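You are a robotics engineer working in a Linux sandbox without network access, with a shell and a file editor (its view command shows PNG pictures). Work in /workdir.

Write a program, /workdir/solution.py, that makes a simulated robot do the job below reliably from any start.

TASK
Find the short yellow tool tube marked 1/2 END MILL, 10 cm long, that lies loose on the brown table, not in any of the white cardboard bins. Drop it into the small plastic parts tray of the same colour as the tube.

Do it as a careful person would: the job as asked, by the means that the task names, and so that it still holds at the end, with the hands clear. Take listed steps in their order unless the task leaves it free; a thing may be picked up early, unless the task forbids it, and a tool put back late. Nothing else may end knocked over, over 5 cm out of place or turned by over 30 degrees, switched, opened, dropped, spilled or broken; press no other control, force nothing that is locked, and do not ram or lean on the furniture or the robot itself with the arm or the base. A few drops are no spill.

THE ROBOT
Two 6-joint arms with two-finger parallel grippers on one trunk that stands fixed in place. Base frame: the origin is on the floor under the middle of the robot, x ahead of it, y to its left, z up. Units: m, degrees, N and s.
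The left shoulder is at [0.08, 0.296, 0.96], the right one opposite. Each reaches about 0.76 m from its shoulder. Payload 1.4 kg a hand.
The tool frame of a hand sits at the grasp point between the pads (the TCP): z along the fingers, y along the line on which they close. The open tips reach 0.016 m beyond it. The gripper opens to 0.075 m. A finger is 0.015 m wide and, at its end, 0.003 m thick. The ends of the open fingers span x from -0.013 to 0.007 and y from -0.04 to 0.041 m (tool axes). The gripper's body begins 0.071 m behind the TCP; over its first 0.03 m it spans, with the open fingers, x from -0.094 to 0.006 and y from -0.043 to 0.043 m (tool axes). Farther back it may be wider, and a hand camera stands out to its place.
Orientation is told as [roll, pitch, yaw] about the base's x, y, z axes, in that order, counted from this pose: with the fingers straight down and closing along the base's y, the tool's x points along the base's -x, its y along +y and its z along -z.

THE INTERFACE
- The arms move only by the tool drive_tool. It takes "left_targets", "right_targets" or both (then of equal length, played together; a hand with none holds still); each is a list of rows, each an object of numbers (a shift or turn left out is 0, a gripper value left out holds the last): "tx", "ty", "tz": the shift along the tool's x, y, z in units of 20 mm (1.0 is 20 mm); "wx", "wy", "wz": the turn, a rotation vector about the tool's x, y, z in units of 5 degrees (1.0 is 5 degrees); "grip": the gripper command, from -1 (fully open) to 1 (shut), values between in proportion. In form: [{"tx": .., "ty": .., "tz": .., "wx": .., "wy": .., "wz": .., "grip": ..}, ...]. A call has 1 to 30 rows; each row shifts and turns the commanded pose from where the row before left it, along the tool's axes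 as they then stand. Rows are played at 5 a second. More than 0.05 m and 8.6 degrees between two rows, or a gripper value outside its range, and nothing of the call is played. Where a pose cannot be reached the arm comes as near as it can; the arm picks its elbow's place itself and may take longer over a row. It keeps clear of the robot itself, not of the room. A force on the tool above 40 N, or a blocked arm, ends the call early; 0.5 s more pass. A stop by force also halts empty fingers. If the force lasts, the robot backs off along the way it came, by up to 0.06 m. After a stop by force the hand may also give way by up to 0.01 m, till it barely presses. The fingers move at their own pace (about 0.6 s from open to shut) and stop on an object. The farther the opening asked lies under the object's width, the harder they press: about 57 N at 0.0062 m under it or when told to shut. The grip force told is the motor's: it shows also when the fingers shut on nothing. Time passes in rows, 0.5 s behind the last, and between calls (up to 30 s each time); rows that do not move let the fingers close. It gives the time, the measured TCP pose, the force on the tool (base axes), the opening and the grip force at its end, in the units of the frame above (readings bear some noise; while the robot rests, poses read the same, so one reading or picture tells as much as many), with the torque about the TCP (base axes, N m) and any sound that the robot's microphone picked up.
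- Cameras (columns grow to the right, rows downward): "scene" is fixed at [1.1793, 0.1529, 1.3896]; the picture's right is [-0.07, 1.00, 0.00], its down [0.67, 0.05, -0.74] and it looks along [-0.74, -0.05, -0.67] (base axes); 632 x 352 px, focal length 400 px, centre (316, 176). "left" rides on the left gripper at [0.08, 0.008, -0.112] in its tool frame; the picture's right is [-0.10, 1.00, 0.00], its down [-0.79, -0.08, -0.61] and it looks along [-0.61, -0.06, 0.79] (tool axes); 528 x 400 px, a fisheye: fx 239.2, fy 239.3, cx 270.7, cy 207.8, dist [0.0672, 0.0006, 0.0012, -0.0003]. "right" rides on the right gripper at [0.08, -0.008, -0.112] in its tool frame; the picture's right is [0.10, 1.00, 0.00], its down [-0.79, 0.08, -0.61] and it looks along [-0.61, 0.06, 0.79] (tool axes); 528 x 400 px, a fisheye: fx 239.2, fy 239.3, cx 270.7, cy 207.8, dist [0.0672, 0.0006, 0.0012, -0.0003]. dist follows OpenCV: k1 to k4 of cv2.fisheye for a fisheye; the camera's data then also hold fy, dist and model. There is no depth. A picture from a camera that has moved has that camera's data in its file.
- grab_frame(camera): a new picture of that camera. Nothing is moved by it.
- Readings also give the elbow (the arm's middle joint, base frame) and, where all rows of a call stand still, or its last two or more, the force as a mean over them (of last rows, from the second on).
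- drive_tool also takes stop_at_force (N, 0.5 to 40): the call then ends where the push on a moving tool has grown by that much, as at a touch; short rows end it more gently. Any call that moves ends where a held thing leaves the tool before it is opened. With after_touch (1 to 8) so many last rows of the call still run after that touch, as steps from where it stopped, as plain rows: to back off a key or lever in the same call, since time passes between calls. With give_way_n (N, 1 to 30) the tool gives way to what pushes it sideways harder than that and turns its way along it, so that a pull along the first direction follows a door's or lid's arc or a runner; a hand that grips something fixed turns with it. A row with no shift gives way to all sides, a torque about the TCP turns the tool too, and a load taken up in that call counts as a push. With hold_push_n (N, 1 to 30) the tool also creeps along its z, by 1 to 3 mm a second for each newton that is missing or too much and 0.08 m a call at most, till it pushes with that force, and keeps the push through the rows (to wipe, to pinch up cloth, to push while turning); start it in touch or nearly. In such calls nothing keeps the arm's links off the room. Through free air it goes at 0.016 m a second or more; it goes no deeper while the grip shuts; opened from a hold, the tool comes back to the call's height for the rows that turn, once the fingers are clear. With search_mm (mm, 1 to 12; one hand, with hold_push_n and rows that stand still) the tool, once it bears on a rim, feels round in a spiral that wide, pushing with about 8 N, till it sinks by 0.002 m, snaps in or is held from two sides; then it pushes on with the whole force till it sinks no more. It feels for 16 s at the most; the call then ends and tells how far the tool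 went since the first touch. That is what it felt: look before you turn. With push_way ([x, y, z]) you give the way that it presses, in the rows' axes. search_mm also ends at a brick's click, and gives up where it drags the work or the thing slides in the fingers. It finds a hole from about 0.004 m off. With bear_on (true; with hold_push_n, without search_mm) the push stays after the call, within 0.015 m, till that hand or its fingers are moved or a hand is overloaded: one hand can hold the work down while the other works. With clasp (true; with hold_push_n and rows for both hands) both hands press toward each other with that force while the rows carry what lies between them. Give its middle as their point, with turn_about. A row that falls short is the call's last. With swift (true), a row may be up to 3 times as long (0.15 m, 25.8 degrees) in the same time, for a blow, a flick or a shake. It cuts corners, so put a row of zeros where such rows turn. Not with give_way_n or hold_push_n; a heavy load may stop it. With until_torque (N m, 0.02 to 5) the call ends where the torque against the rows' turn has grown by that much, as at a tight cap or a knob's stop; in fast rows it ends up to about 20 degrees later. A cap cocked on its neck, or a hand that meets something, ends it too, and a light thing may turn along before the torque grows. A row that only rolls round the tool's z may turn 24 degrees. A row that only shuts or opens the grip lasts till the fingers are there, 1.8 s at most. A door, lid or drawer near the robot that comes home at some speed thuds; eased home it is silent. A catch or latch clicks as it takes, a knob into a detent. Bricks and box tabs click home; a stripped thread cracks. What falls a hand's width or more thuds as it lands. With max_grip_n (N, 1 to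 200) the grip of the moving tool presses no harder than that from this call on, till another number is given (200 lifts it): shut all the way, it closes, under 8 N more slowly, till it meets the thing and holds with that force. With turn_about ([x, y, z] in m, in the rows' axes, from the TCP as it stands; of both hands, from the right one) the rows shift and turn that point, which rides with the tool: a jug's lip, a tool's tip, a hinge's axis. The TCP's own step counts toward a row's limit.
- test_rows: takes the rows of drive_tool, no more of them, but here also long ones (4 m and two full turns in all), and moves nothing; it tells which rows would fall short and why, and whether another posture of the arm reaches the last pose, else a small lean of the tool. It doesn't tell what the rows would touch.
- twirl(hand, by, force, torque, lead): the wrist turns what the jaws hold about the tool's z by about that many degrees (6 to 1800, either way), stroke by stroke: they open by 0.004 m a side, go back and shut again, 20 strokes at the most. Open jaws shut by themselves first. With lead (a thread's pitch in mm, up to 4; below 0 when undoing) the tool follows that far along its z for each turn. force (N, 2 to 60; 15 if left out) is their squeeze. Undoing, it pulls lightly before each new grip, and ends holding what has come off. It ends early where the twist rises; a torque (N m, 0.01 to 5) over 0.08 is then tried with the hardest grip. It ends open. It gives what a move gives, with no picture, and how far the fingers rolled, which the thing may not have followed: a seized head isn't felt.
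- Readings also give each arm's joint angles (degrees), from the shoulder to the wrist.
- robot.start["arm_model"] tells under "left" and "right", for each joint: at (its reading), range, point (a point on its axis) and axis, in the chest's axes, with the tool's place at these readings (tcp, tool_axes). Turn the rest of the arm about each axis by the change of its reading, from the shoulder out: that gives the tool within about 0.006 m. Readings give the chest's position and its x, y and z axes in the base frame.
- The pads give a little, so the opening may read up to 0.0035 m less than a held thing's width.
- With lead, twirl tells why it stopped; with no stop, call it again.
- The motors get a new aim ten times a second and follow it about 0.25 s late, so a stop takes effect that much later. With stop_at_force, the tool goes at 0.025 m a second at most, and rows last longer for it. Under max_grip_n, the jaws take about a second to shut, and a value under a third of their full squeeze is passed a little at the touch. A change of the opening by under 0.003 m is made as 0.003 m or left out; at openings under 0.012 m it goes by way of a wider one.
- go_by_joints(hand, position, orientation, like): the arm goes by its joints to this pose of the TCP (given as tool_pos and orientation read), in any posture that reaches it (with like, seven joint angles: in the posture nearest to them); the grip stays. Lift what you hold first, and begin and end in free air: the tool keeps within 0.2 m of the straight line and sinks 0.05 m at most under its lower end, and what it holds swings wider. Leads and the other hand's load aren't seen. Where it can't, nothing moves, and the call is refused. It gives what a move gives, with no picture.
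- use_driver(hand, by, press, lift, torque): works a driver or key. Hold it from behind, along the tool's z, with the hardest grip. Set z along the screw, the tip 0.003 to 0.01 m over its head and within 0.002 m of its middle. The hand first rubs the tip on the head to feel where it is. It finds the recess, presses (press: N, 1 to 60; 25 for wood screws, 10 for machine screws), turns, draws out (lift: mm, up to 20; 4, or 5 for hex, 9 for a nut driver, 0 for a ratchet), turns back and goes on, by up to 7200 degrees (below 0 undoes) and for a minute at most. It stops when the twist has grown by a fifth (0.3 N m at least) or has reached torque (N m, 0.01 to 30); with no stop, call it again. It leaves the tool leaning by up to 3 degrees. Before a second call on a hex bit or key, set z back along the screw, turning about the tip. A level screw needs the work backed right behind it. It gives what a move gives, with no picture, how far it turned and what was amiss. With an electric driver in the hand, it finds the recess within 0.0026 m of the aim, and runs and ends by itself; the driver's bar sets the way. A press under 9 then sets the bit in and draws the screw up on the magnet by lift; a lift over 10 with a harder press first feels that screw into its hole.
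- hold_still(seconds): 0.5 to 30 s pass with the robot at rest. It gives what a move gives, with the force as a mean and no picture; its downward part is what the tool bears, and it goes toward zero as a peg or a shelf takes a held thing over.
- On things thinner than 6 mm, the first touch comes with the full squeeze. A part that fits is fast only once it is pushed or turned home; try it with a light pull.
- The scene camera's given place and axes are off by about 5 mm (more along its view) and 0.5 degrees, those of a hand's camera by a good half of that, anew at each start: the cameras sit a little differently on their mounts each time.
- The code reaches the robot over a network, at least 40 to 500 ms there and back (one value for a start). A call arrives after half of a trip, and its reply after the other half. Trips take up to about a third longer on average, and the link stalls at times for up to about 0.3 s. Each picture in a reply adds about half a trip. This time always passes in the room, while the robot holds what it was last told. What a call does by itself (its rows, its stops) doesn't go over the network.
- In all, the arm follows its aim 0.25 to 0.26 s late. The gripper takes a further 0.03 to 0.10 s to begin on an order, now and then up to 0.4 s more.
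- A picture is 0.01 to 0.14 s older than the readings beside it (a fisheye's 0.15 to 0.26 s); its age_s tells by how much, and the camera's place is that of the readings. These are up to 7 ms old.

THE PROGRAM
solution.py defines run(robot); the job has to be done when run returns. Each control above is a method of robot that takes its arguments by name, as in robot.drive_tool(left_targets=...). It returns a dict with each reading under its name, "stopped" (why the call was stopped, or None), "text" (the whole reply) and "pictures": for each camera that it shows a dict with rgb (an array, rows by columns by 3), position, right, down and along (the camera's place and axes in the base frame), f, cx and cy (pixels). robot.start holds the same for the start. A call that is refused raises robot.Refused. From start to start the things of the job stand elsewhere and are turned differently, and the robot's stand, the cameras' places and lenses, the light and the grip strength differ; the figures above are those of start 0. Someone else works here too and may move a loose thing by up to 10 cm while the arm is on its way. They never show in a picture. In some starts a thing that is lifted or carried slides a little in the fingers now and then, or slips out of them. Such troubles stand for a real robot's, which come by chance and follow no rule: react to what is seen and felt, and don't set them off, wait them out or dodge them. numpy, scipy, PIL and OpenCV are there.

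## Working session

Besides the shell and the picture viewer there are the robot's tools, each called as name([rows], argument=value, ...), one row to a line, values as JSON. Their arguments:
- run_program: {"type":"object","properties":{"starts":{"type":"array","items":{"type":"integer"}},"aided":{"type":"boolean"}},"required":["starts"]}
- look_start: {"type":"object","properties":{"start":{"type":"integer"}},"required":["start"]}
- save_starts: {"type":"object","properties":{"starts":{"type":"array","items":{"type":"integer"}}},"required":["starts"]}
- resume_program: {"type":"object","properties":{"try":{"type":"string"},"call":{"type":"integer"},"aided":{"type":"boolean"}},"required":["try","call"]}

Start 0 reads:
clock: 0.0
left_tool_pos: [0.3134, 0.2413, 1.0073]
left_orientation: [0.1, -0.3, -0.1]
left_force: [0.4, -0.2, 0.3]
left_wrist_torque: [-0.02, -0.01, 0.0]
left_grip_width: 0.0749
left_gripper_force: 0.1
left_joint angles: [11.3, 6.7, 0.0, 91.2, 81.8, 90.2, 11.2]
left_elbow: [0.1099, 0.2898, 1.2217]
right_tool_pos: [0.2674, -0.0513, 0.9614]
right_orientation: [0.2, 0.1, 0.1]
right_force: [1.4, -0.2, -0.8]
right_wrist_torque: [0.01, -0.03, -0.03]
right_grip_width: 0.0749
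right_gripper_force: 0.1
right_joint angles: [44.6, 18.0, 0.0, 87.9, 74.0, 89.7, 44.5]
right_elbow: [0.1319, -0.229, 1.2111]
chest position: [-0.0, 0.0001, 0.96]
chest axes: [[1.0, 0.0, 0.0], [0.0, 1.0, 0.0], [0.0, 0.0, 1.0]]
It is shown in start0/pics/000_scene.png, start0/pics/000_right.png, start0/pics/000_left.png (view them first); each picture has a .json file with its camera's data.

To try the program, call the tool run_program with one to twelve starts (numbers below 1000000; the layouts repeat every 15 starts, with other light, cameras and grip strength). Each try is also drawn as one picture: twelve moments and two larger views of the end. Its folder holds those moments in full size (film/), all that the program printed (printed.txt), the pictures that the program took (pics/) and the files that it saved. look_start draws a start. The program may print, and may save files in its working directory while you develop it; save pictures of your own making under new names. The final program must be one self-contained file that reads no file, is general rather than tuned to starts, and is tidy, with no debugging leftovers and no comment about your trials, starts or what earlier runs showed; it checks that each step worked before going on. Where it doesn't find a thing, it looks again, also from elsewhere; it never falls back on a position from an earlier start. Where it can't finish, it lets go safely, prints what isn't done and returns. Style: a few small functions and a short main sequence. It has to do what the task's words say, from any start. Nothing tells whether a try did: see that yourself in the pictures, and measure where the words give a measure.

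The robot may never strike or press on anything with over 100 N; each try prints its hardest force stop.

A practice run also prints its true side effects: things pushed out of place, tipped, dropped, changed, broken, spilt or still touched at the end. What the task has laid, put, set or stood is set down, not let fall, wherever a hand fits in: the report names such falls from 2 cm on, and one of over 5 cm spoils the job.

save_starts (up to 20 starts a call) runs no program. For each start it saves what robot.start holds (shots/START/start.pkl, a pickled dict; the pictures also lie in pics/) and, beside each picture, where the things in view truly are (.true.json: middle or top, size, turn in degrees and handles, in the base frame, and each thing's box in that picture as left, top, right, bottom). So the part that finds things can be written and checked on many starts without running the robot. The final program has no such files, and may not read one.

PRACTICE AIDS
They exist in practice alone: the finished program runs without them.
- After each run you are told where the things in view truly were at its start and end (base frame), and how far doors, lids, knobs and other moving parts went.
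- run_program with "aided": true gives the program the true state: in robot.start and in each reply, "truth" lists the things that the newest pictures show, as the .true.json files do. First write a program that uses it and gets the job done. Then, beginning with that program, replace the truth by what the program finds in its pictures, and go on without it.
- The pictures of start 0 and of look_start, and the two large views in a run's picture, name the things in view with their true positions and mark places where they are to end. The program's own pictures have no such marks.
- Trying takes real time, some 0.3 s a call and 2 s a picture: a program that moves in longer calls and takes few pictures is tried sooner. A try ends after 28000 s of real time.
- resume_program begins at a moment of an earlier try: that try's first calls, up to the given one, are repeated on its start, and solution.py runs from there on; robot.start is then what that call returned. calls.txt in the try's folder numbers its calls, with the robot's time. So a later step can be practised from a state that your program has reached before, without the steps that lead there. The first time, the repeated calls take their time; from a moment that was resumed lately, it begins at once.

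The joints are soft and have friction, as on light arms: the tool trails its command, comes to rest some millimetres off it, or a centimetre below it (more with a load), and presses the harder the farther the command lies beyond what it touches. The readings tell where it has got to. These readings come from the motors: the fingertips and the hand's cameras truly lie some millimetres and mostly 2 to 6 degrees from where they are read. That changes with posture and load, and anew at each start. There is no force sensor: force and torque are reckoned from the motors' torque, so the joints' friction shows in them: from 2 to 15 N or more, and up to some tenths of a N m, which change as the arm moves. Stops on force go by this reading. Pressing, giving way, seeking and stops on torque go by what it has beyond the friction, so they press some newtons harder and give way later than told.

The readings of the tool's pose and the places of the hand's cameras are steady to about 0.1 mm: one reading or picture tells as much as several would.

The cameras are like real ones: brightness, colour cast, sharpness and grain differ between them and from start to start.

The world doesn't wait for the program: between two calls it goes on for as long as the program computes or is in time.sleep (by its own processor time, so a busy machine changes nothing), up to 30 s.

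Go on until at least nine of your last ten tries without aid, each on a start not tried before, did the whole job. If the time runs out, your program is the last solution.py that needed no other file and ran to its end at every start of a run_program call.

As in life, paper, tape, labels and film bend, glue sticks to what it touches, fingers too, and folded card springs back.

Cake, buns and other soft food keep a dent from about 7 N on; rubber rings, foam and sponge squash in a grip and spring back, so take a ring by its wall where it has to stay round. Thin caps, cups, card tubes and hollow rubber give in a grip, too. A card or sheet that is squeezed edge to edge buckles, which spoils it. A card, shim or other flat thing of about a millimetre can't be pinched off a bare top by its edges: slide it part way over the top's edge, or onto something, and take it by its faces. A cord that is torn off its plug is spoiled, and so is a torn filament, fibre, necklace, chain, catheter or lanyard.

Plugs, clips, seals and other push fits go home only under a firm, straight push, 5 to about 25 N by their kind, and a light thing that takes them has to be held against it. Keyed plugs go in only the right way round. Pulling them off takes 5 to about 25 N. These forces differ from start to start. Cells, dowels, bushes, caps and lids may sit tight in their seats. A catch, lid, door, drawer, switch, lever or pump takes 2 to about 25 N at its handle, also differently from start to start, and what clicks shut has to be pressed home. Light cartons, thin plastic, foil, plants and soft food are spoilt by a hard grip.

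```bash
cd /workdir; ls -laR . | head -50; cat start0/pics/*.json; nproc; python3 -V; pip list 2>/dev/null
```

```text
.:
total 16
drwxr-xr-x  4 agent agent 4096 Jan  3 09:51 .
drwxr-xr-x 22 root  root  4096 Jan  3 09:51 ..
drwxr-xr-x  2 agent agent 4096 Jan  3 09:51 pics
drwxr-xr-x  3 agent agent 4096 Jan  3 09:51 start0

./pics:
total 8
drwxr-xr-x 2 agent agent 4096 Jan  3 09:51 .
drwxr-xr-x 4 agent agent 4096 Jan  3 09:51 ..

./start0:
total 12
drwxr-xr-x 3 agent agent 4096 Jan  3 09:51 .
drwxr-xr-x 4 agent agent 4096 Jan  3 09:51 ..
drwxr-xr-x 2 agent agent 4096 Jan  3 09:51 pics

./start0/pics:
total 924
drwxr-xr-x 2 agent agent   4096 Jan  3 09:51 .
drwxr-xr-x 3 agent agent   4096 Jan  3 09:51 ..
-rw-r--r-- 1 agent agent    274 Jan  1  1970 000_left.json
-rw-r--r-- 1 agent agent 282057 Jan  1  1970 000_left.png
-rw-r--r-- 1 agent agent    270 Jan  1  1970 000_right.json
-rw-r--r-- 1 agent agent 331165 Jan  1  1970 000_right.png
-rw-r--r-- 1 agent agent    198 Jan  1  1970 000_scene.json
-rw-r--r-- 1 agent agent 308906 Jan  1  1970 000_scene.png
{"position": [0.2333, 0.2486, 1.1189], "right": [0.099, 0.9951, 0.0019], "down": [0.7836, -0.0791, 0.6162], "along": [0.6133, -0.0595, -0.7876], "f": 239.2, "cx": 270.7, "cy": 207.8, "fy": 239.3, "dist": [0.0672, 0.0006, 0.0012, -0.0003], "model": "fisheye", "age_s": 0.172}{"position": [0.1879, -0.0598, 1.074], "right": [-0.0982, 0.9951, 0.003], "down": [0.7882, 0.076, 0.6107], "along": [0.6075, 0.0624, -0.7919], "f": 239.2, "cx": 270.7, "cy": 207.8, "fy": 239.3, "dist": [0.0672, 0.0006, 0.0012, -0.0003], "model": "fisheye", "age_s": 0.2}{"position": [1.1793, 0.1529, 1.3896], "right": [-0.0696, 0.9976, 0.0], "down": [0.6722, 0.0469, -0.7389], "along": [-0.7371, -0.0514, -0.6738], "f": 400.0, "cx": 316.0, "cy": 176.0, "age_s":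 0.115}2
Python 3.13.15
```

View /workdir/start0/pics/000_scene.png

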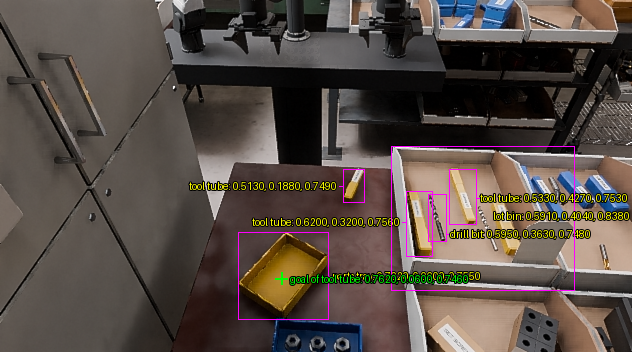

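View /workdir/start0/pics/000_right.png

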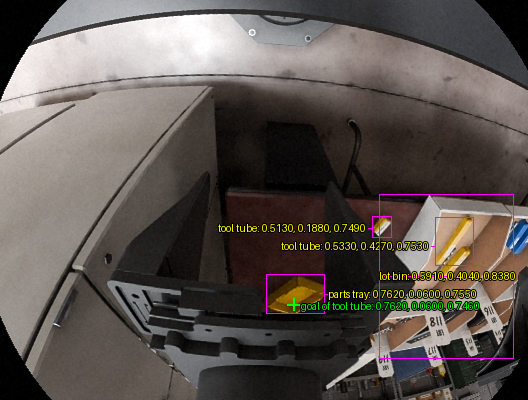

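View /workdir/start0/pics/000_left.png

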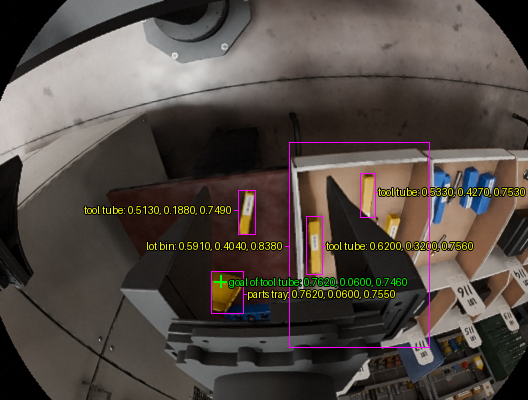

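save_starts(starts=[0,1,2,3,4,5,6,7,8,9,10,11,12,13,14,15,16,17,18,19])

```text
shots/0: start.pkl, pics/000_scene.true.json, pics/000_right.true.json, pics/000_left.true.json
shots/1: start.pkl, pics/000_scene.true.json, pics/000_right.true.json, pics/000_left.true.json
shots/2: start.pkl, pics/000_scene.true.json, pics/000_right.true.json, pics/000_left.true.json
shots/3: start.pkl, pics/000_scene.true.json, pics/000_right.true.json, pics/000_left.true.json
shots/4: start.pkl, pics/000_scene.true.json, pics/000_right.true.json, pics/000_left.true.json
shots/5: start.pkl, pics/000_scene.true.json, pics/000_right.true.json, pics/000_left.true.json
shots/6: start.pkl, pics/000_scene.true.json, pics/000_right.true.json, pics/000_left.true.json
shots/7: start.pkl, pics/000_scene.true.json, pics/000_right.true.json, pics/000_left.true.json
shots/8: start.pkl, pics/000_scene.true.json, pics/000_right.true.json, pics/000_left.true.json
shots/9: start.pkl, pics/000_scene.true.json, pics/000_right.true.json, pics/000_left.true.json
shots/10: start.pkl, pics/000_scene.true.json, pics/000_right.true.json, pics/000_left.true.json
shots/11: start.pkl, pics/000_scene.true.json, pics/000_right.true.json, pics/000_left.true.json
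shots/12: start.pkl, pics/000_scene.true.json, pics/000_right.true.json, pics/000_left.true.json
shots/13: start.pkl, pics/000_scene.true.json, pics/000_right.true.json, pics/000_left.true.json
shots/14: start.pkl, pics/000_scene.true.json, pics/000_right.true.json, pics/000_left.true.json
shots/15: start.pkl, pics/000_scene.true.json, pics/000_right.true.json, pics/000_left.true.json
shots/16: start.pkl, pics/000_scene.true.json, pics/000_right.true.json, pics/000_left.true.json
shots/17: start.pkl, pics/000_scene.true.json, pics/000_right.true.json, pics/000_left.true.json
shots/18: start.pkl, pics/000_scene.true.json, pics/000_right.true.json, pics/000_left.true.json
shots/19: start.pkl, pics/000_scene.true.json, pics/000_right.true.json, pics/000_left.true.json
```

```bash
cd /workdir; ls shots/0 shots/0/pics; cat shots/0/pics/000_scene.true.json; echo; python3 -c "
import pickle, pprint
s=pickle.load(open('shots/0/start.pkl','rb'))
for k,v in s.items():
    if k=='pictures':
        for c,p in v.items(): print(c,{a:(b if a!='rgb' else b.shape) for a,b in p.items()})
    else: print(k, v)
"
python3 -c "
import cv2, numpy as np, scipy
print(cv2.__version__, np.__version__, scipy.__version__)
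import pickle
for g in range(2):
  ims=[pickle.load(open(f'shots/{i}/start.pkl','rb'))['pictures']['scene']['rgb'] for i in range(g*9,g*9+9)]
  ims=[cv2.putText(np.ascontiguousarray(im).copy(),str(g*9+i),(5,25),0,1,(255,0,0),2) for i,im in enumerate(ims)]
  print([i.shape for i in ims])
  m=np.vstack([np.hstack(ims[r*3:r*3+3]) for r in range(3)])
  cv2.imwrite(f'/tmp/m{g}.png',m[...,::-1])
"
```

```text
shots/0:
pics
start.pkl

shots/0/pics:
000_left.json
000_left.png
000_left.true.json
000_right.json
000_right.png
000_right.true.json
000_scene.json
000_scene.png
000_scene.true.json
{"time_s": 0.0, "things": [{"name": "tool tube", "centre": [0.513, 0.188, 0.749], "size": [0.1, 0.019, 0.019], "yaw": -18.0, "tilt": 0, "foot_top_z": [0.74, 0.759], "box": [343, 169, 364, 202]}, {"name": "parts tray", "centre": [0.762, 0.06, 0.755], "size": [0.14, 0.1, 0.03], "yaw": 150.0, "tilt": 0, "foot_top_z": [0.74, 0.77], "box": [238, 232, 328, 319]}, {"name": "tool tube", "centre": [0.533, 0.427, 0.753], "size": [0.16, 0.019, 0.019], "yaw": -177.0, "tilt": 0, "foot_top_z": [0.743, 0.762], "box": [449, 169, 476, 224]}, {"name": "drill bit", "centre": [0.595, 0.363, 0.748], "size": [0.13, 0.01, 0.01], "yaw": -176.0, "tilt": 0, "foot_top_z": [0.743, 0.753], "box": [428, 194, 446, 241]}, {"name": "tool tube", "centre": [0.62, 0.32, 0.756], "size": [0.16, 0.025, 0.025], "yaw": 3.0, "tilt": 0, "foot_top_z": [0.743, 0.768], "box": [406, 191, 432, 256]}, {"name": "lot bin", "centre": [0.591, 0.404, 0.838], "size": [0.243, 0.365, 0.196], "yaw": -90.0, "tilt": 0, "foot_top_z": [0.74, 0.936], "box": [391, 146, 574, 290]}]}
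stopped None
text clock: 0.0
left_tool_pos: [0.3134, 0.2413, 1.0073]
left_orientation: [0.1, -0.3, -0.1]
left_force: [0.4, -0.2, 0.3]
left_wrist_torque: [-0.02, -0.01, 0.0]
left_grip_width: 0.0749
left_gripper_force: 0.1
left_joint angles: [11.3, 6.7, 0.0, 91.2, 81.8, 90.2, 11.2]
left_elbow: [0.1099, 0.2898, 1.2217]
right_tool_pos: [0.2674, -0.0513, 0.9614]
right_orientation: [0.2, 0.1, 0.1]
right_force: [1.4, -0.2, -0.8]
right_wrist_torque: [0.01, -0.03, -0.03]
right_grip_width: 0.0749
right_gripper_force: 0.1
right_joint angles: [44.6, 18.0, 0.0, 87.9, 74.0, 89.7, 44.5]
right_elbow: [0.1319, -0.229, 1.2111]
chest position: [-0.0, 0.0001, 0.96]
chest axes: [[1.0, 0.0, 0.0], [0.0, 1.0, 0.0], [0.0, 0.0, 1.0]]
clock 0.0
left_tool_pos [0.3134, 0.2413, 1.0073]
left_orientation [0.1, -0.3, -0.1]
left_force [0.4, -0.2, 0.3]
left_wrist_torque [-0.02, -0.01, 0.0]
left_grip_width 0.0749
left_gripper_force 0.1
left_joint angles [11.3, 6.7, 0.0, 91.2, 81.8, 90.2, 11.2]
left_elbow [0.1099, 0.2898, 1.2217]
right_tool_pos [0.2674, -0.0513, 0.9614]
right_orientation [0.2, 0.1, 0.1]
right_force [1.4, -0.2, -0.8]
right_wrist_torque [0.01, -0.03, -0.03]
right_grip_width 0.0749
right_gripper_force 0.1
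right_joint angles [44.6, 18.0, 0.0, 87.9, 74.0, 89.7, 44.5]
right_elbow [0.1319, -0.229, 1.2111]
chest position [-0.0, 0.0001, 0.96]
chest axes [[1.0, 0.0, 0.0], [0.0, 1.0, 0.0], [0.0, 0.0, 1.0]]
scene {'position': array([1.1793, 0.1529, 1.3896]), 'right': array([-0.0696,  0.9976,  0.    ]), 'down': array([ 0.6722,  0.0469, -0.7389]), 'along': array([-0.7371, -0.0514, -0.6738]), 'f': 400.0, 'cx': 316.0, 'cy': 176.0, 'age_s': 0.115, 'rgb': (352, 632, 3)}
right {'position': array([ 0.1879, -0.0598,  1.074 ]), 'right': array([-0.0982,  0.9951,  0.003 ]), 'down': array([0.7882, 0.076 , 0.6107]), 'along': array([ 0.6075,  0.0624, -0.7919]), 'f': 239.2, 'cx': 270.7, 'cy': 207.8, 'fy': 239.3, 'dist': array([ 0.0672,  0.0006,  0.0012, -0.0003]), 'model': 'fisheye', 'age_s': 0.2, 'rgb': (400, 528, 3)}
left {'position': array([0.2333, 0.2486, 1.1189]), 'right': array([0.099 , 0.9951, 0.0019]), 'down': array([ 0.7836, -0.0791,  0.6162]), 'along': array([ 0.6133, -0.0595, -0.7876]), 'f': 239.2, 'cx': 270.7, 'cy': 207.8, 'fy': 239.3, 'dist': array([ 0.0672,  0.0006,  0.0012, -0.0003]), 'model': 'fisheye', 'age_s': 0.172, 'rgb': (400, 528, 3)}
arm_model {'left': {'at': [11.29, 6.75, 0.0, 91.16, 81.83, 90.2, 11.2], 'range': [[-148.0, 173.0], [-88.0, 118.0], [0.0, 0.0], [2.0, 175.0], [-88.0, 88.0], [2.0, 178.0], [-118.0, 118.0]], 'point': [[0.06, 0.3, -0.0409], [0.0796, 0.2961, 0.0], [0.0796, 0.2961, 0.0], [0.11, 0.29, 0.2622], [0.3561, 0.2408, 0.2879], [0.3952, 0.2331, 0.2141], [0.3566, 0.2409, 0.1786]], 'axis': [[0.0, 0.0, -1.0], [0.1958, 0.9806, 0.0], [0.0, 0.0, 0.0], [0.1958, 0.9806, 0.0], [0.1958, 0.9806, 0.0], [0.9806, -0.1958, 0.0045], [-0.0051, -0.0025, 1.0]], 'slides': [False, False, False, False, False, False, False], 'tcp': [0.3133, 0.2413, 0.0474], 'tool_axes': [[-1.0, 0.0017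, -0.0051], [0.0017, 1.0, 0.0025], [0.0051, 0.0025, -1.0]]}, 'right': {'at': [44.57, 17.96, 0.0, 87.94, 74.05, 89.74, 44.52], 'range': [[-148.0, 173.0], [-88.0, 118.0], [0.0, 0.0], [2.0, 175.0], [-88.0, 88.0], [2.0, 178.0], [-118.0, 118.0]], 'point': [[0.06, -0.3, -0.0409], [0.0742, -0.2859, 0.0], [0.0742, -0.2859, 0.0], [0.1322, -0.2288, 0.2511], [0.3118, -0.0519, 0.2417], [0.34, -0.0242, 0.1677], [0.3117, -0.0518, 0.1324]], 'axis': [[0.0, 0.0, 1.0], [-0.7018, 0.7124, 0.0], [0.0, 0.0, 0.0], [-0.7018, 0.7124, 0.0], [-0.7018, 0.7124, 0.0], [-0.7124, -0.7018, -0.0009], [-0.0026, 0.0039, -1.0]], 'slides': [False, False, False, False, False, False, False], 'tcp': [0.2674, -0.0513, 0.0015], 'tool_axes': [[-1.0, -0.001, 0.0026], [-0.001, 1.0, 0.0039], [-0.0026, 0.0039, -1.0]]}}
4.12.0 2.3.5 1.16.1
[(352, 632, 3), (352, 632, 3), (352, 632, 3), (352, 632, 3), (352, 632, 3), (352, 632, 3), (352, 632, 3), (352, 632, 3), (352, 632, 3)]
[(352, 632, 3), (352, 632, 3), (352, 632, 3), (352, 632, 3), (352, 632, 3), (352, 632, 3), (352, 632, 3), (352, 632, 3), (352, 632, 3)]
```

View /tmp/m0.png

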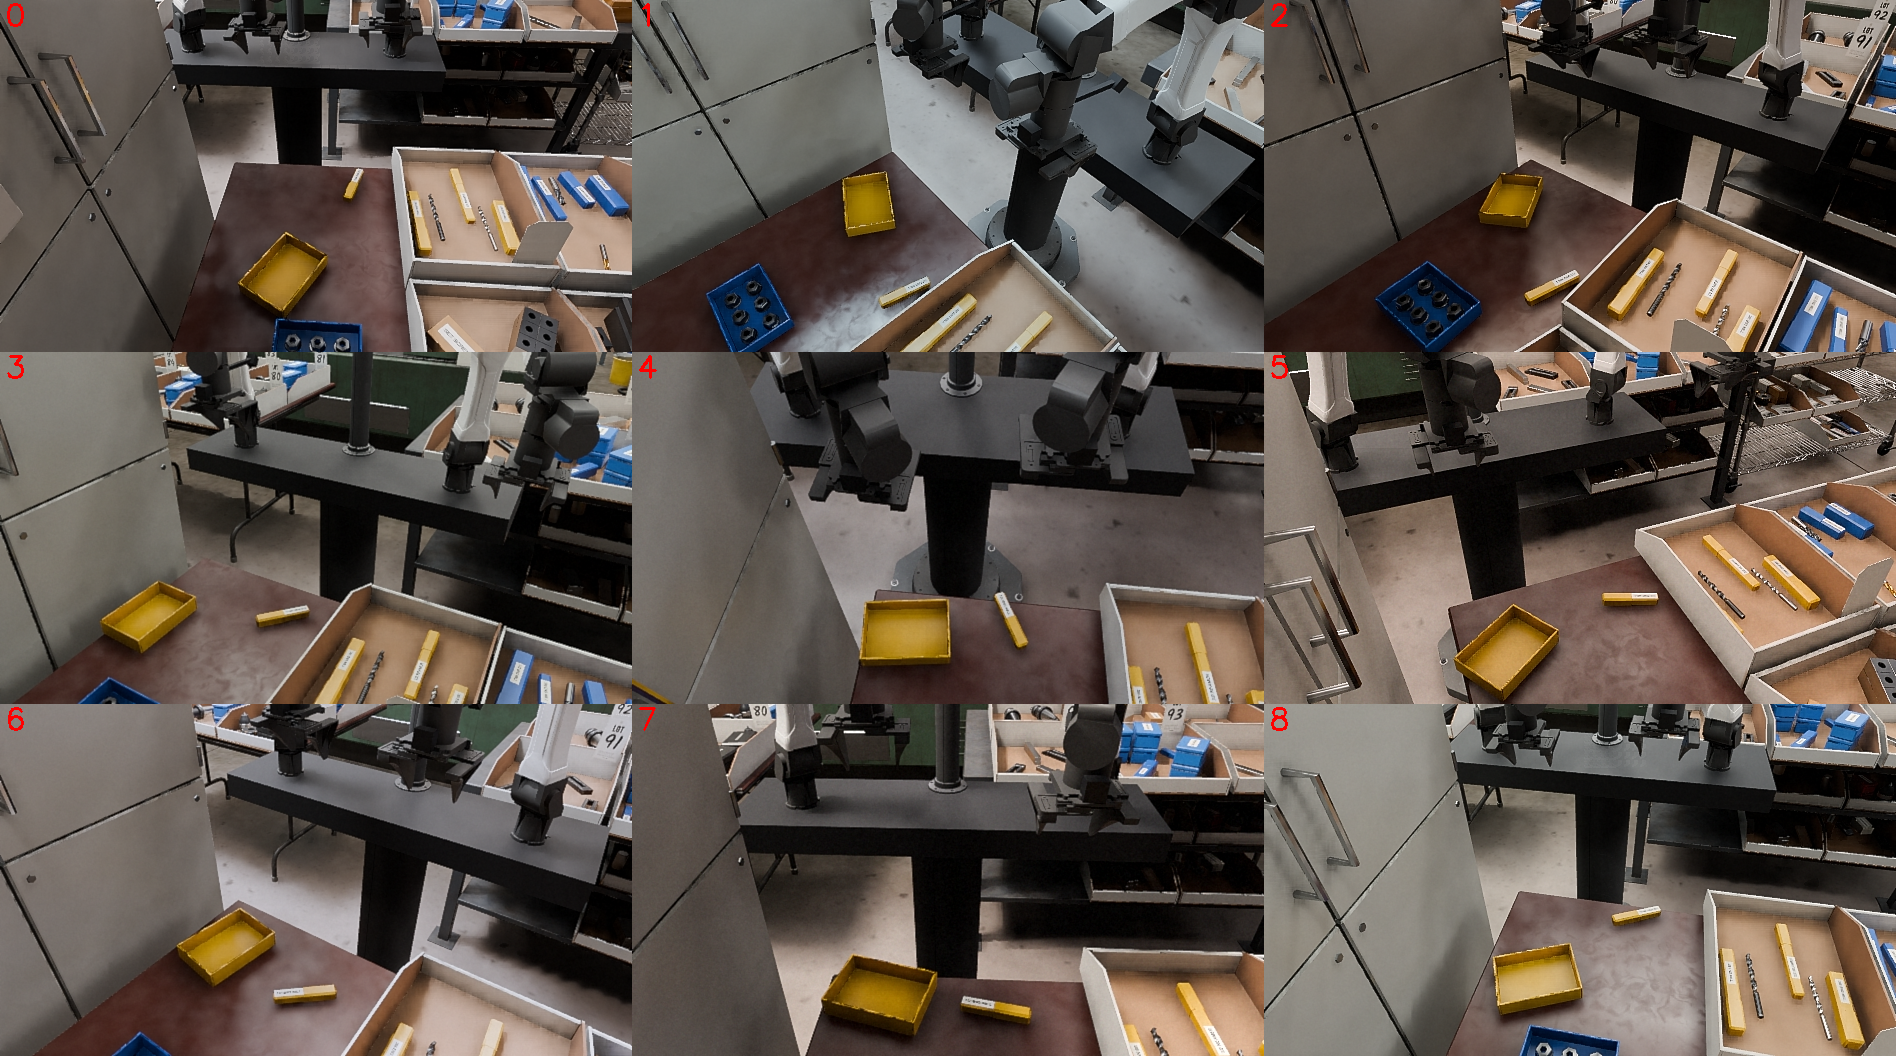

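View /tmp/m1.png

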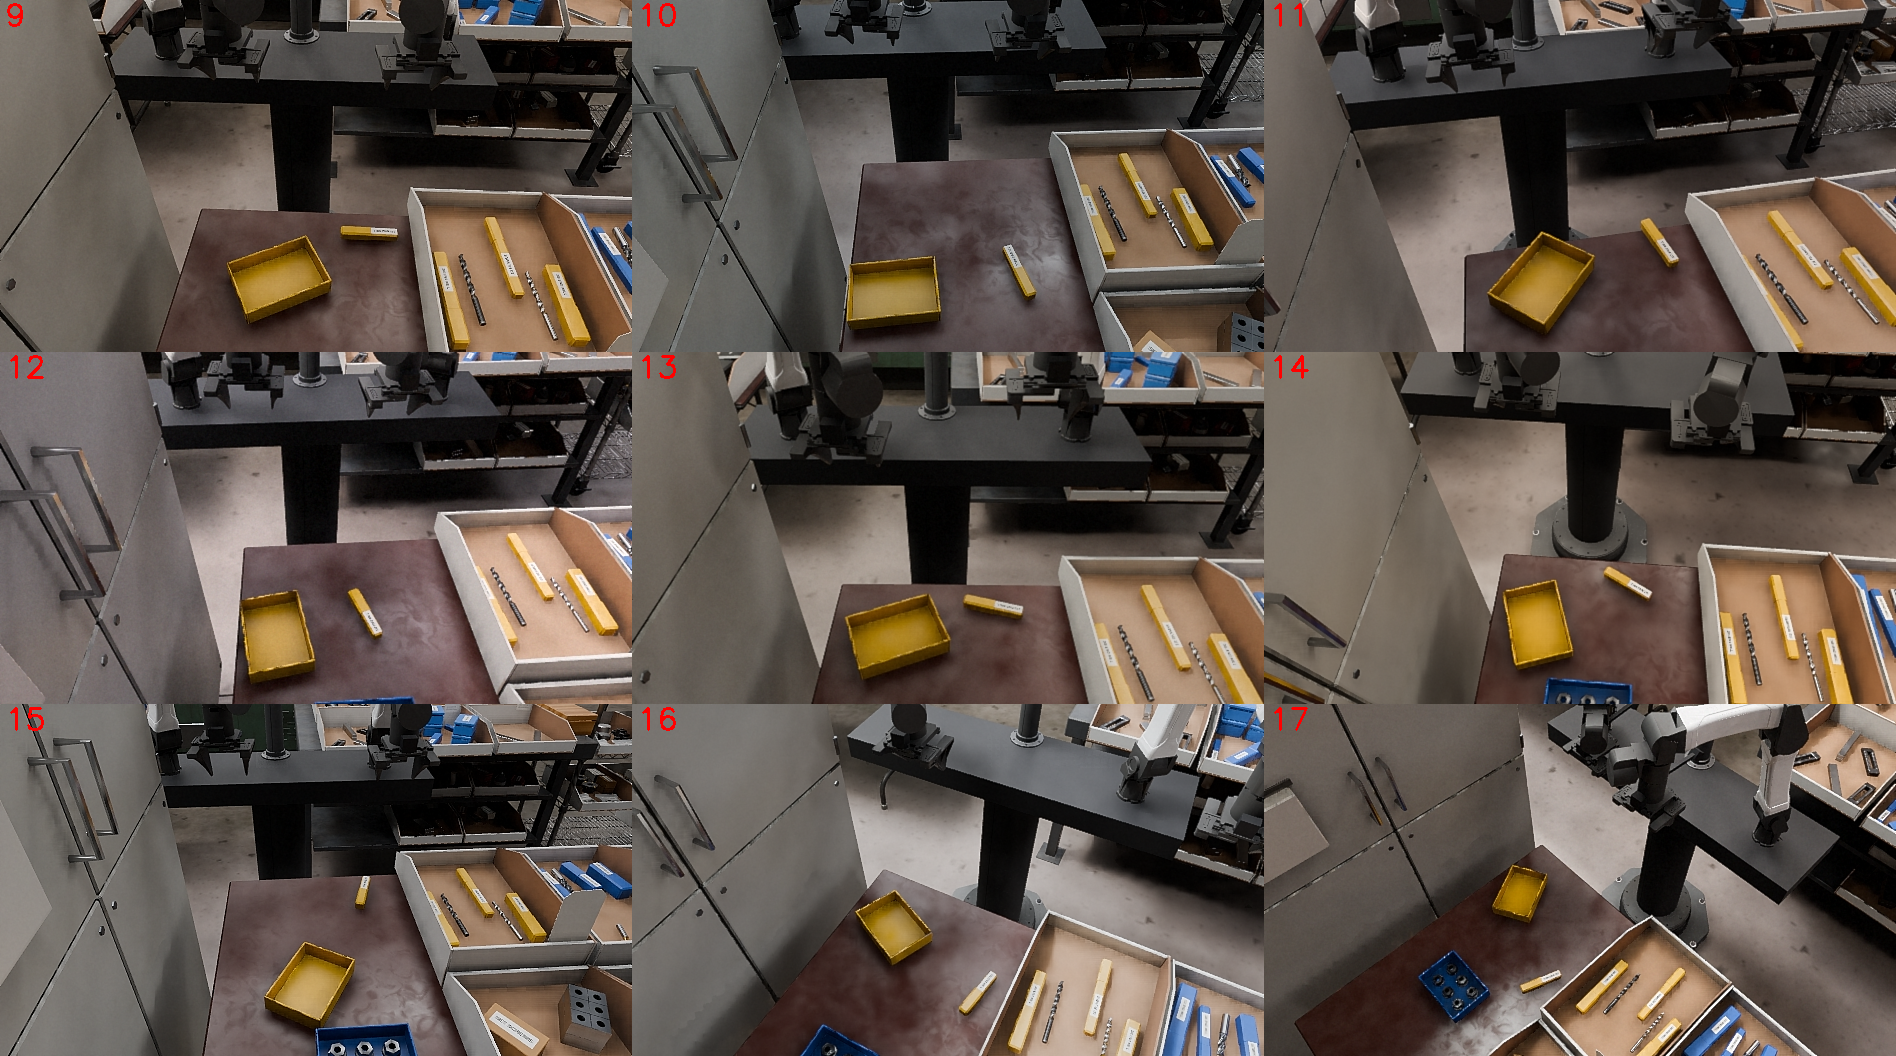

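```bash
cd /workdir; cat > /tmp/tr.py <<'E'
import json,pickle,numpy as np
for i in range(20):
    s=pickle.load(open(f'shots/{i}/start.pkl','rb'))
    T={}
    for c in ['scene','left','right']:
        for t in json.load(open(f'shots/{i}/pics/000_{c}.true.json'))['things']:
            T[(t['name'],tuple(t['centre']))]=t
    print(i,'L',s['left_tool_pos'],s['left_orientation'],'R',s['right_tool_pos'],'cam',s['pictures']['scene']['position'],s['pictures']['scene']['f'], s['chest position'])
    for t in T.values():
        if t['name'] in('drill bit',) or (t['name']=='tool tube' and t['size'][0]>0.11): continue
        print('    ',t['name'],t['centre'],t['size'],t['yaw'],t['foot_top_z'])
E
python3 /tmp/tr.py
python3 -c "
import cv2, numpy as np, pickle
ims=[pickle.load(open(f'shots/{i}/start.pkl','rb'))['pictures']['left']['rgb'] for i in range(12)]
ims=[cv2.putText(np.ascontiguousarray(im).copy(),str(i),(5,25),0,1,(255,0,0),2) for i,im in enumerate(ims)]
m=np.vstack([np.hstack(ims[r*4:r*4+4]) for r in range(3)])
cv2.imwrite(f'/tmp/m0.png',m[...,::-1])
"
```

```text
0 L [0.3134, 0.2413, 1.0073] [0.1, -0.3, -0.1] R [0.2674, -0.0513, 0.9614] cam [1.1793 0.1529 1.3896] 400.0 [-0.0, 0.0001, 0.96]
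     tool tube [0.513, 0.188, 0.749] [0.1, 0.019, 0.019] -18.0 [0.74, 0.759]
     parts tray [0.762, 0.06, 0.755] [0.14, 0.1, 0.03] 150.0 [0.74, 0.77]
     lot bin [0.591, 0.404, 0.838] [0.243, 0.365, 0.196] -90.0 [0.74, 0.936]
1 L [0.326, 0.2242, 0.961] [0.5, -0.2, -0.1] R [0.3219, -0.0874, 0.9619] cam [0.7684 0.4738 1.4559] 402.9 [-0.0, -0.0, 0.96]
     tool tube [0.628, 0.175, 0.749] [0.1, 0.019, 0.019] -12.0 [0.74, 0.759]
     parts tray [0.574, -0.045, 0.755] [0.14, 0.1, 0.03] -116.0 [0.74, 0.77]
     lot bin [0.591, 0.353, 0.838] [0.243, 0.365, 0.196] -90.0 [0.74, 0.936]
2 L [0.3061, 0.1339, 1.0118] [0.3, -0.3, -0.2] R [0.3199, -0.0922, 0.9619] cam [1.0379 0.4712 1.3073] 405.1 [-0.0, 0.0, 0.9601]
     tool tube [0.715, 0.161, 0.749] [0.1, 0.019, 0.019] -20.0 [0.74, 0.759]
     parts tray [0.593, -0.061, 0.755] [0.14, 0.1, 0.03] -151.0 [0.74, 0.77]
3 L [0.2605, 0.4619, 0.9617] [0.2, 0.6, -0.2] R [0.2978, -0.1476, 1.0051] cam [1.1189 0.4937 1.3463] 483.6 [-0.0001, -0.0, 0.9601]
     tool tube [0.536, 0.11, 0.749] [0.1, 0.019, 0.019] -45.0 [0.74, 0.759]
     parts tray [0.653, -0.106, 0.755] [0.14, 0.1, 0.03] -3.0 [0.74, 0.77]
     end mill [0.503, 0.594, 0.75] [0.082, 0.013, 0.013] -1.0 [0.743, 0.756]
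     tool tube [0.504, 0.633, 0.756] [0.1, 0.025, 0.025] -168.0 [0.743, 0.768]
     tool tube [0.522, 0.687, 0.759] [0.1, 0.032, 0.032] 8.0 [0.743, 0.775]
     lot bin [0.591, 0.353, 0.838] [0.243, 0.365, 0.196] -90.0 [0.74, 0.936]
     lot bin [0.595, 0.602, 0.838] [0.243, 0.365, 0.195] -90.0 [0.74, 0.935]
4 L [0.2913, 0.1617, 1.0055] [-0.6, 0.0, -0.1] R [0.3239, -0.0842, 0.9616] cam [0.7696 0.067  1.4768] 466.9 [-0.0001, 0.0, 0.9602]
     tool tube [0.426, 0.128, 0.749] [0.1, 0.019, 0.019] 25.0 [0.74, 0.759]
     parts tray [0.467, -0.04, 0.755] [0.14, 0.1, 0.03] 98.0 [0.74, 0.77]
     lot bin [0.541, 0.403, 0.838] [0.243, 0.365, 0.196] -90.0 [0.74, 0.936]
     flange nut [0.699, 0.04, 0.751] [0.028, 0.024, 0.016] -50.0 [0.743, 0.759]
5 L [0.2531, 0.4758, 0.9891] [0.8, 0.1, 0.2] R [0.3194, -0.0917, 0.9618] cam [ 1.0776 -0.1533  1.3901] 483.6 [-0.0001, 0.0001, 0.9602]
     tool tube [0.549, 0.152, 0.749] [0.1, 0.019, 0.019] -111.0 [0.74, 0.759]
     parts tray [0.581, -0.083, 0.755] [0.14, 0.1, 0.03] -57.0 [0.74, 0.77]
     end mill [0.503, 0.594, 0.75] [0.082, 0.013, 0.013] -1.0 [0.743, 0.756]
     tool tube [0.504, 0.633, 0.756] [0.1, 0.025, 0.025] -168.0 [0.743, 0.768]
     tool tube [0.522, 0.687, 0.759] [0.1, 0.032, 0.032] 8.0 [0.743, 0.775]
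     lot bin [0.591, 0.354, 0.838] [0.243, 0.365, 0.196] -90.0 [0.74, 0.936]
     lot bin [0.595, 0.602, 0.838] [0.243, 0.365, 0.195] -90.0 [0.74, 0.935]
6 L [0.2878, 0.1688, 1.0154] [0.0, 0.3, 0.1] R [0.2508, -0.1044, 1.0182] cam [0.9351 0.3718 1.304 ] 437.4 [-0.0, -0.0001, 0.96]
     tool tube [0.568, 0.105, 0.749] [0.1, 0.019, 0.019] 131.0 [0.74, 0.759]
     parts tray [0.558, -0.071, 0.755] [0.14, 0.1, 0.03] -9.0 [0.74, 0.77]
7 L [0.3457, 0.1886, 0.9618] [-0.6, 0.0, -0.1] R [0.2507, -0.1057, 1.0226] cam [0.9887 0.0479 1.284 ] 483.6 [0.0001, 0.0001, 0.9599]
     tool tube [0.509, 0.094, 0.749] [0.1, 0.019, 0.019] 79.0 [0.74, 0.759]
     parts tray [0.488, -0.073, 0.755] [0.14, 0.1, 0.03] -105.0 [0.74, 0.77]
     lot bin [0.591, 0.353, 0.838] [0.243, 0.365, 0.196] -90.0 [0.74, 0.936]
     flange nut [0.718, 0.07, 0.751] [0.028, 0.024, 0.016] -90.0 [0.743, 0.759]
8 L [0.2939, 0.1573, 0.993] [-0.4, 0.1, -0.1] R [0.3133, -0.1109, 0.9614] cam [1.1146 0.1572 1.3725] 428.2 [-0.0001, 0.0, 0.96]
     tool tube [0.525, 0.149, 0.749] [0.1, 0.019, 0.019] -63.0 [0.74, 0.759]
     parts tray [0.708, -0.006, 0.755] [0.14, 0.1, 0.03] -66.0 [0.74, 0.77]
9 L [0.3307, 0.2152, 0.9611] [0.5, 0.2, 0.0] R [0.3181, -0.0906, 0.9628] cam [1.0185 0.0891 1.3646] 450.6 [0.0001, 0.0001, 0.96]
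     tool tube [0.494, 0.155, 0.749] [0.1, 0.019, 0.019] -91.0 [0.74, 0.759]
     parts tray [0.596, 0.006, 0.755] [0.14, 0.1, 0.03] -63.0 [0.74, 0.77]
     lot bin [0.591, 0.353, 0.838] [0.243, 0.365, 0.196] -90.0 [0.74, 0.936]
10 L [0.3406, 0.1963, 0.9615] [-0.6, 0.1, -0.2] R [0.2664, -0.0658, 0.9618] cam [1.0836 0.0359 1.4095] 469.0 [-0.0, -0.0, 0.9599]
     tool tube [0.666, 0.172, 0.749] [0.1, 0.019, 0.019] 16.0 [0.74, 0.759]
     parts tray [0.698, -0.032, 0.755] [0.14, 0.1, 0.03] 94.0 [0.74, 0.77]
     lot bin [0.541, 0.404, 0.838] [0.243, 0.365, 0.196] -90.0 [0.74, 0.936]
11 L [0.3261, 0.2219, 1.0069] [-0.5, -0.2, 0.0] R [0.315, -0.1055, 0.9611] cam [ 1.013  -0.0613  1.3373] 461.9 [-0.0001, -0.0, 0.96]
     tool tube [0.528, 0.16, 0.749] [0.1, 0.019, 0.019] -168.0 [0.74, 0.759]
     parts tray [0.573, -0.038, 0.755] [0.14, 0.1, 0.03] -41.0 [0.74, 0.77]
     lot bin [0.641, 0.354, 0.838] [0.243, 0.365, 0.196] -90.0 [0.74, 0.936]
12 L [0.3054, 0.1311, 0.9616] [-0.6, 0.1, -0.4] R [0.311, -0.1248, 0.9905] cam [ 1.0711 -0.0543  1.3713] 452.0 [-0.0, 0.0001, 0.9599]
     tool tube [0.62, 0.056, 0.749] [0.1, 0.019, 0.019] -162.0 [0.74, 0.759]
     parts tray [0.655, -0.095, 0.755] [0.14, 0.1, 0.03] 9.0 [0.74, 0.77]
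     lot bin [0.591, 0.353, 0.838] [0.243, 0.365, 0.196] -90.0 [0.74, 0.936]
13 L [0.285, 0.1755, 1.0261] [0.4, -0.3, -0.1] R [0.3146, -0.1129, 0.9617] cam [0.9392 0.0339 1.3453] 453.8 [-0.0001, -0.0001, 0.96]
     tool tube [0.447, 0.107, 0.749] [0.1, 0.019, 0.019] -105.0 [0.74, 0.759]
     parts tray [0.507, -0.047, 0.755] [0.14, 0.1, 0.03] -69.0 [0.74, 0.77]
     lot bin [0.541, 0.353, 0.838] [0.243, 0.365, 0.196] -90.0 [0.74, 0.936]
14 L [0.3435, 0.195, 0.9613] [0.3, -0.1, -0.2] R [0.3144, -0.1125, 0.9886] cam [0.9173 0.0273 1.504 ] 438.3 [0.0001, -0.0, 0.96]
     tool tube [0.54, 0.091, 0.749] [0.1, 0.019, 0.019] -119.0 [0.74, 0.759]
     parts tray [0.634, -0.071, 0.755] [0.14, 0.1, 0.03] -161.0 [0.74, 0.77]
     lot bin [0.641, 0.353, 0.838] [0.243, 0.365, 0.196] -90.0 [0.74, 0.936]
15 L [0.3697, 0.265, 0.9614] [0.3, -0.3, -0.2] R [0.3179, -0.1007, 0.9622] cam [1.2298 0.0368 1.3173] 425.0 [0.0, 0.0002, 0.96]
     tool tube [0.513, 0.188, 0.749] [0.1, 0.019, 0.019] -18.0 [0.74, 0.759]
     parts tray [0.762, 0.06, 0.755] [0.14, 0.1, 0.03] 150.0 [0.74, 0.77]
     lot bin [0.591, 0.403, 0.838] [0.243, 0.365, 0.196] -90.0 [0.74, 0.936]
16 L [0.2442, 0.4859, 0.9611] [0.6, 0.4, 0.2] R [0.3162, -0.1037, 0.9866] cam [0.9972 0.3067 1.5405] 455.8 [0.0001, -0.0, 0.96]
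     tool tube [0.628, 0.175, 0.749] [0.1, 0.019, 0.019] -12.0 [0.74, 0.759]
     parts tray [0.574, -0.045, 0.755] [0.14, 0.1, 0.03] -116.0 [0.74, 0.77]
     end mill [0.503, 0.594, 0.75] [0.082, 0.013, 0.013] -1.0 [0.743, 0.756]
     tool tube [0.504, 0.633, 0.756] [0.1, 0.025, 0.025] -168.0 [0.743, 0.768]
     tool tube [0.522, 0.687, 0.759] [0.1, 0.032, 0.032] 8.0 [0.743, 0.775]
     lot bin [0.595, 0.602, 0.838] [0.243, 0.365, 0.195] -90.0 [0.74, 0.935]
     lot bin [0.591, 0.353, 0.838] [0.243, 0.365, 0.196] -90.0 [0.74, 0.936]
17 L [0.3076, 0.1255, 1.0041] [-0.5, 0.1, -0.3] R [0.2606, -0.0734, 0.9936] cam [0.9587 0.5461 1.8344] 483.6 [-0.0001, 0.0, 0.96]
     tool tube [0.715, 0.161, 0.749] [0.1, 0.019, 0.019] -20.0 [0.74, 0.759]
     parts tray [0.593, -0.061, 0.755] [0.14, 0.1, 0.03] -151.0 [0.74, 0.77]
     lot bin [0.591, 0.353, 0.838] [0.243, 0.365, 0.196] -90.0 [0.74, 0.936]
18 L [0.2616, 0.4623, 0.9611] [0.2, 0.4, -0.2] R [0.311, -0.1239, 0.9619] cam [0.8991 0.6491 1.4459] 483.6 [-0.0, -0.0002, 0.96]
     tool tube [0.536, 0.11, 0.749] [0.1, 0.019, 0.019] -45.0 [0.74, 0.759]
     parts tray [0.653, -0.106, 0.755] [0.14, 0.1, 0.03] -3.0 [0.74, 0.77]
     end mill [0.503, 0.594, 0.75] [0.082, 0.013, 0.013] -1.0 [0.743, 0.756]
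     tool tube [0.504, 0.633, 0.756] [0.1, 0.025, 0.025] -168.0 [0.743, 0.768]
     tool tube [0.522, 0.687, 0.759] [0.1, 0.032, 0.032] 8.0 [0.743, 0.775]
     lot bin [0.591, 0.353, 0.838] [0.243, 0.365, 0.196] -90.0 [0.74, 0.936]
     lot bin [0.595, 0.602, 0.838] [0.243, 0.365, 0.195] -90.0 [0.74, 0.935]
19 L [0.3257, 0.2226, 0.9615] [-0.5, -0.1, 0.1] R [0.3105, -0.1208, 0.9858] cam [ 8.2980e-01 -1.2000e-03  1.4072e+00] 463.8 [-0.0, -0.0001, 0.9599]
     tool tube [0.426, 0.128, 0.749] [0.1, 0.019, 0.019] 26.0 [0.74, 0.759]
     parts tray [0.467, -0.04, 0.755] [0.14, 0.1, 0.03] 98.0 [0.74, 0.77]
     lot bin [0.541, 0.404, 0.838] [0.243, 0.365, 0.196] -90.0 [0.74, 0.936]
     flange nut [0.699, 0.12, 0.751] [0.028, 0.024, 0.016] -90.0 [0.743, 0.759]Traceback (most recent call last):
  File "/tmp/tr.py", line 11, in <module>
    print('    ',t['name'],t['centre'],t['size'],t['yaw'],t['foot_top_z'])
                                       ~^^^^^^^^
KeyError: 'size'
```

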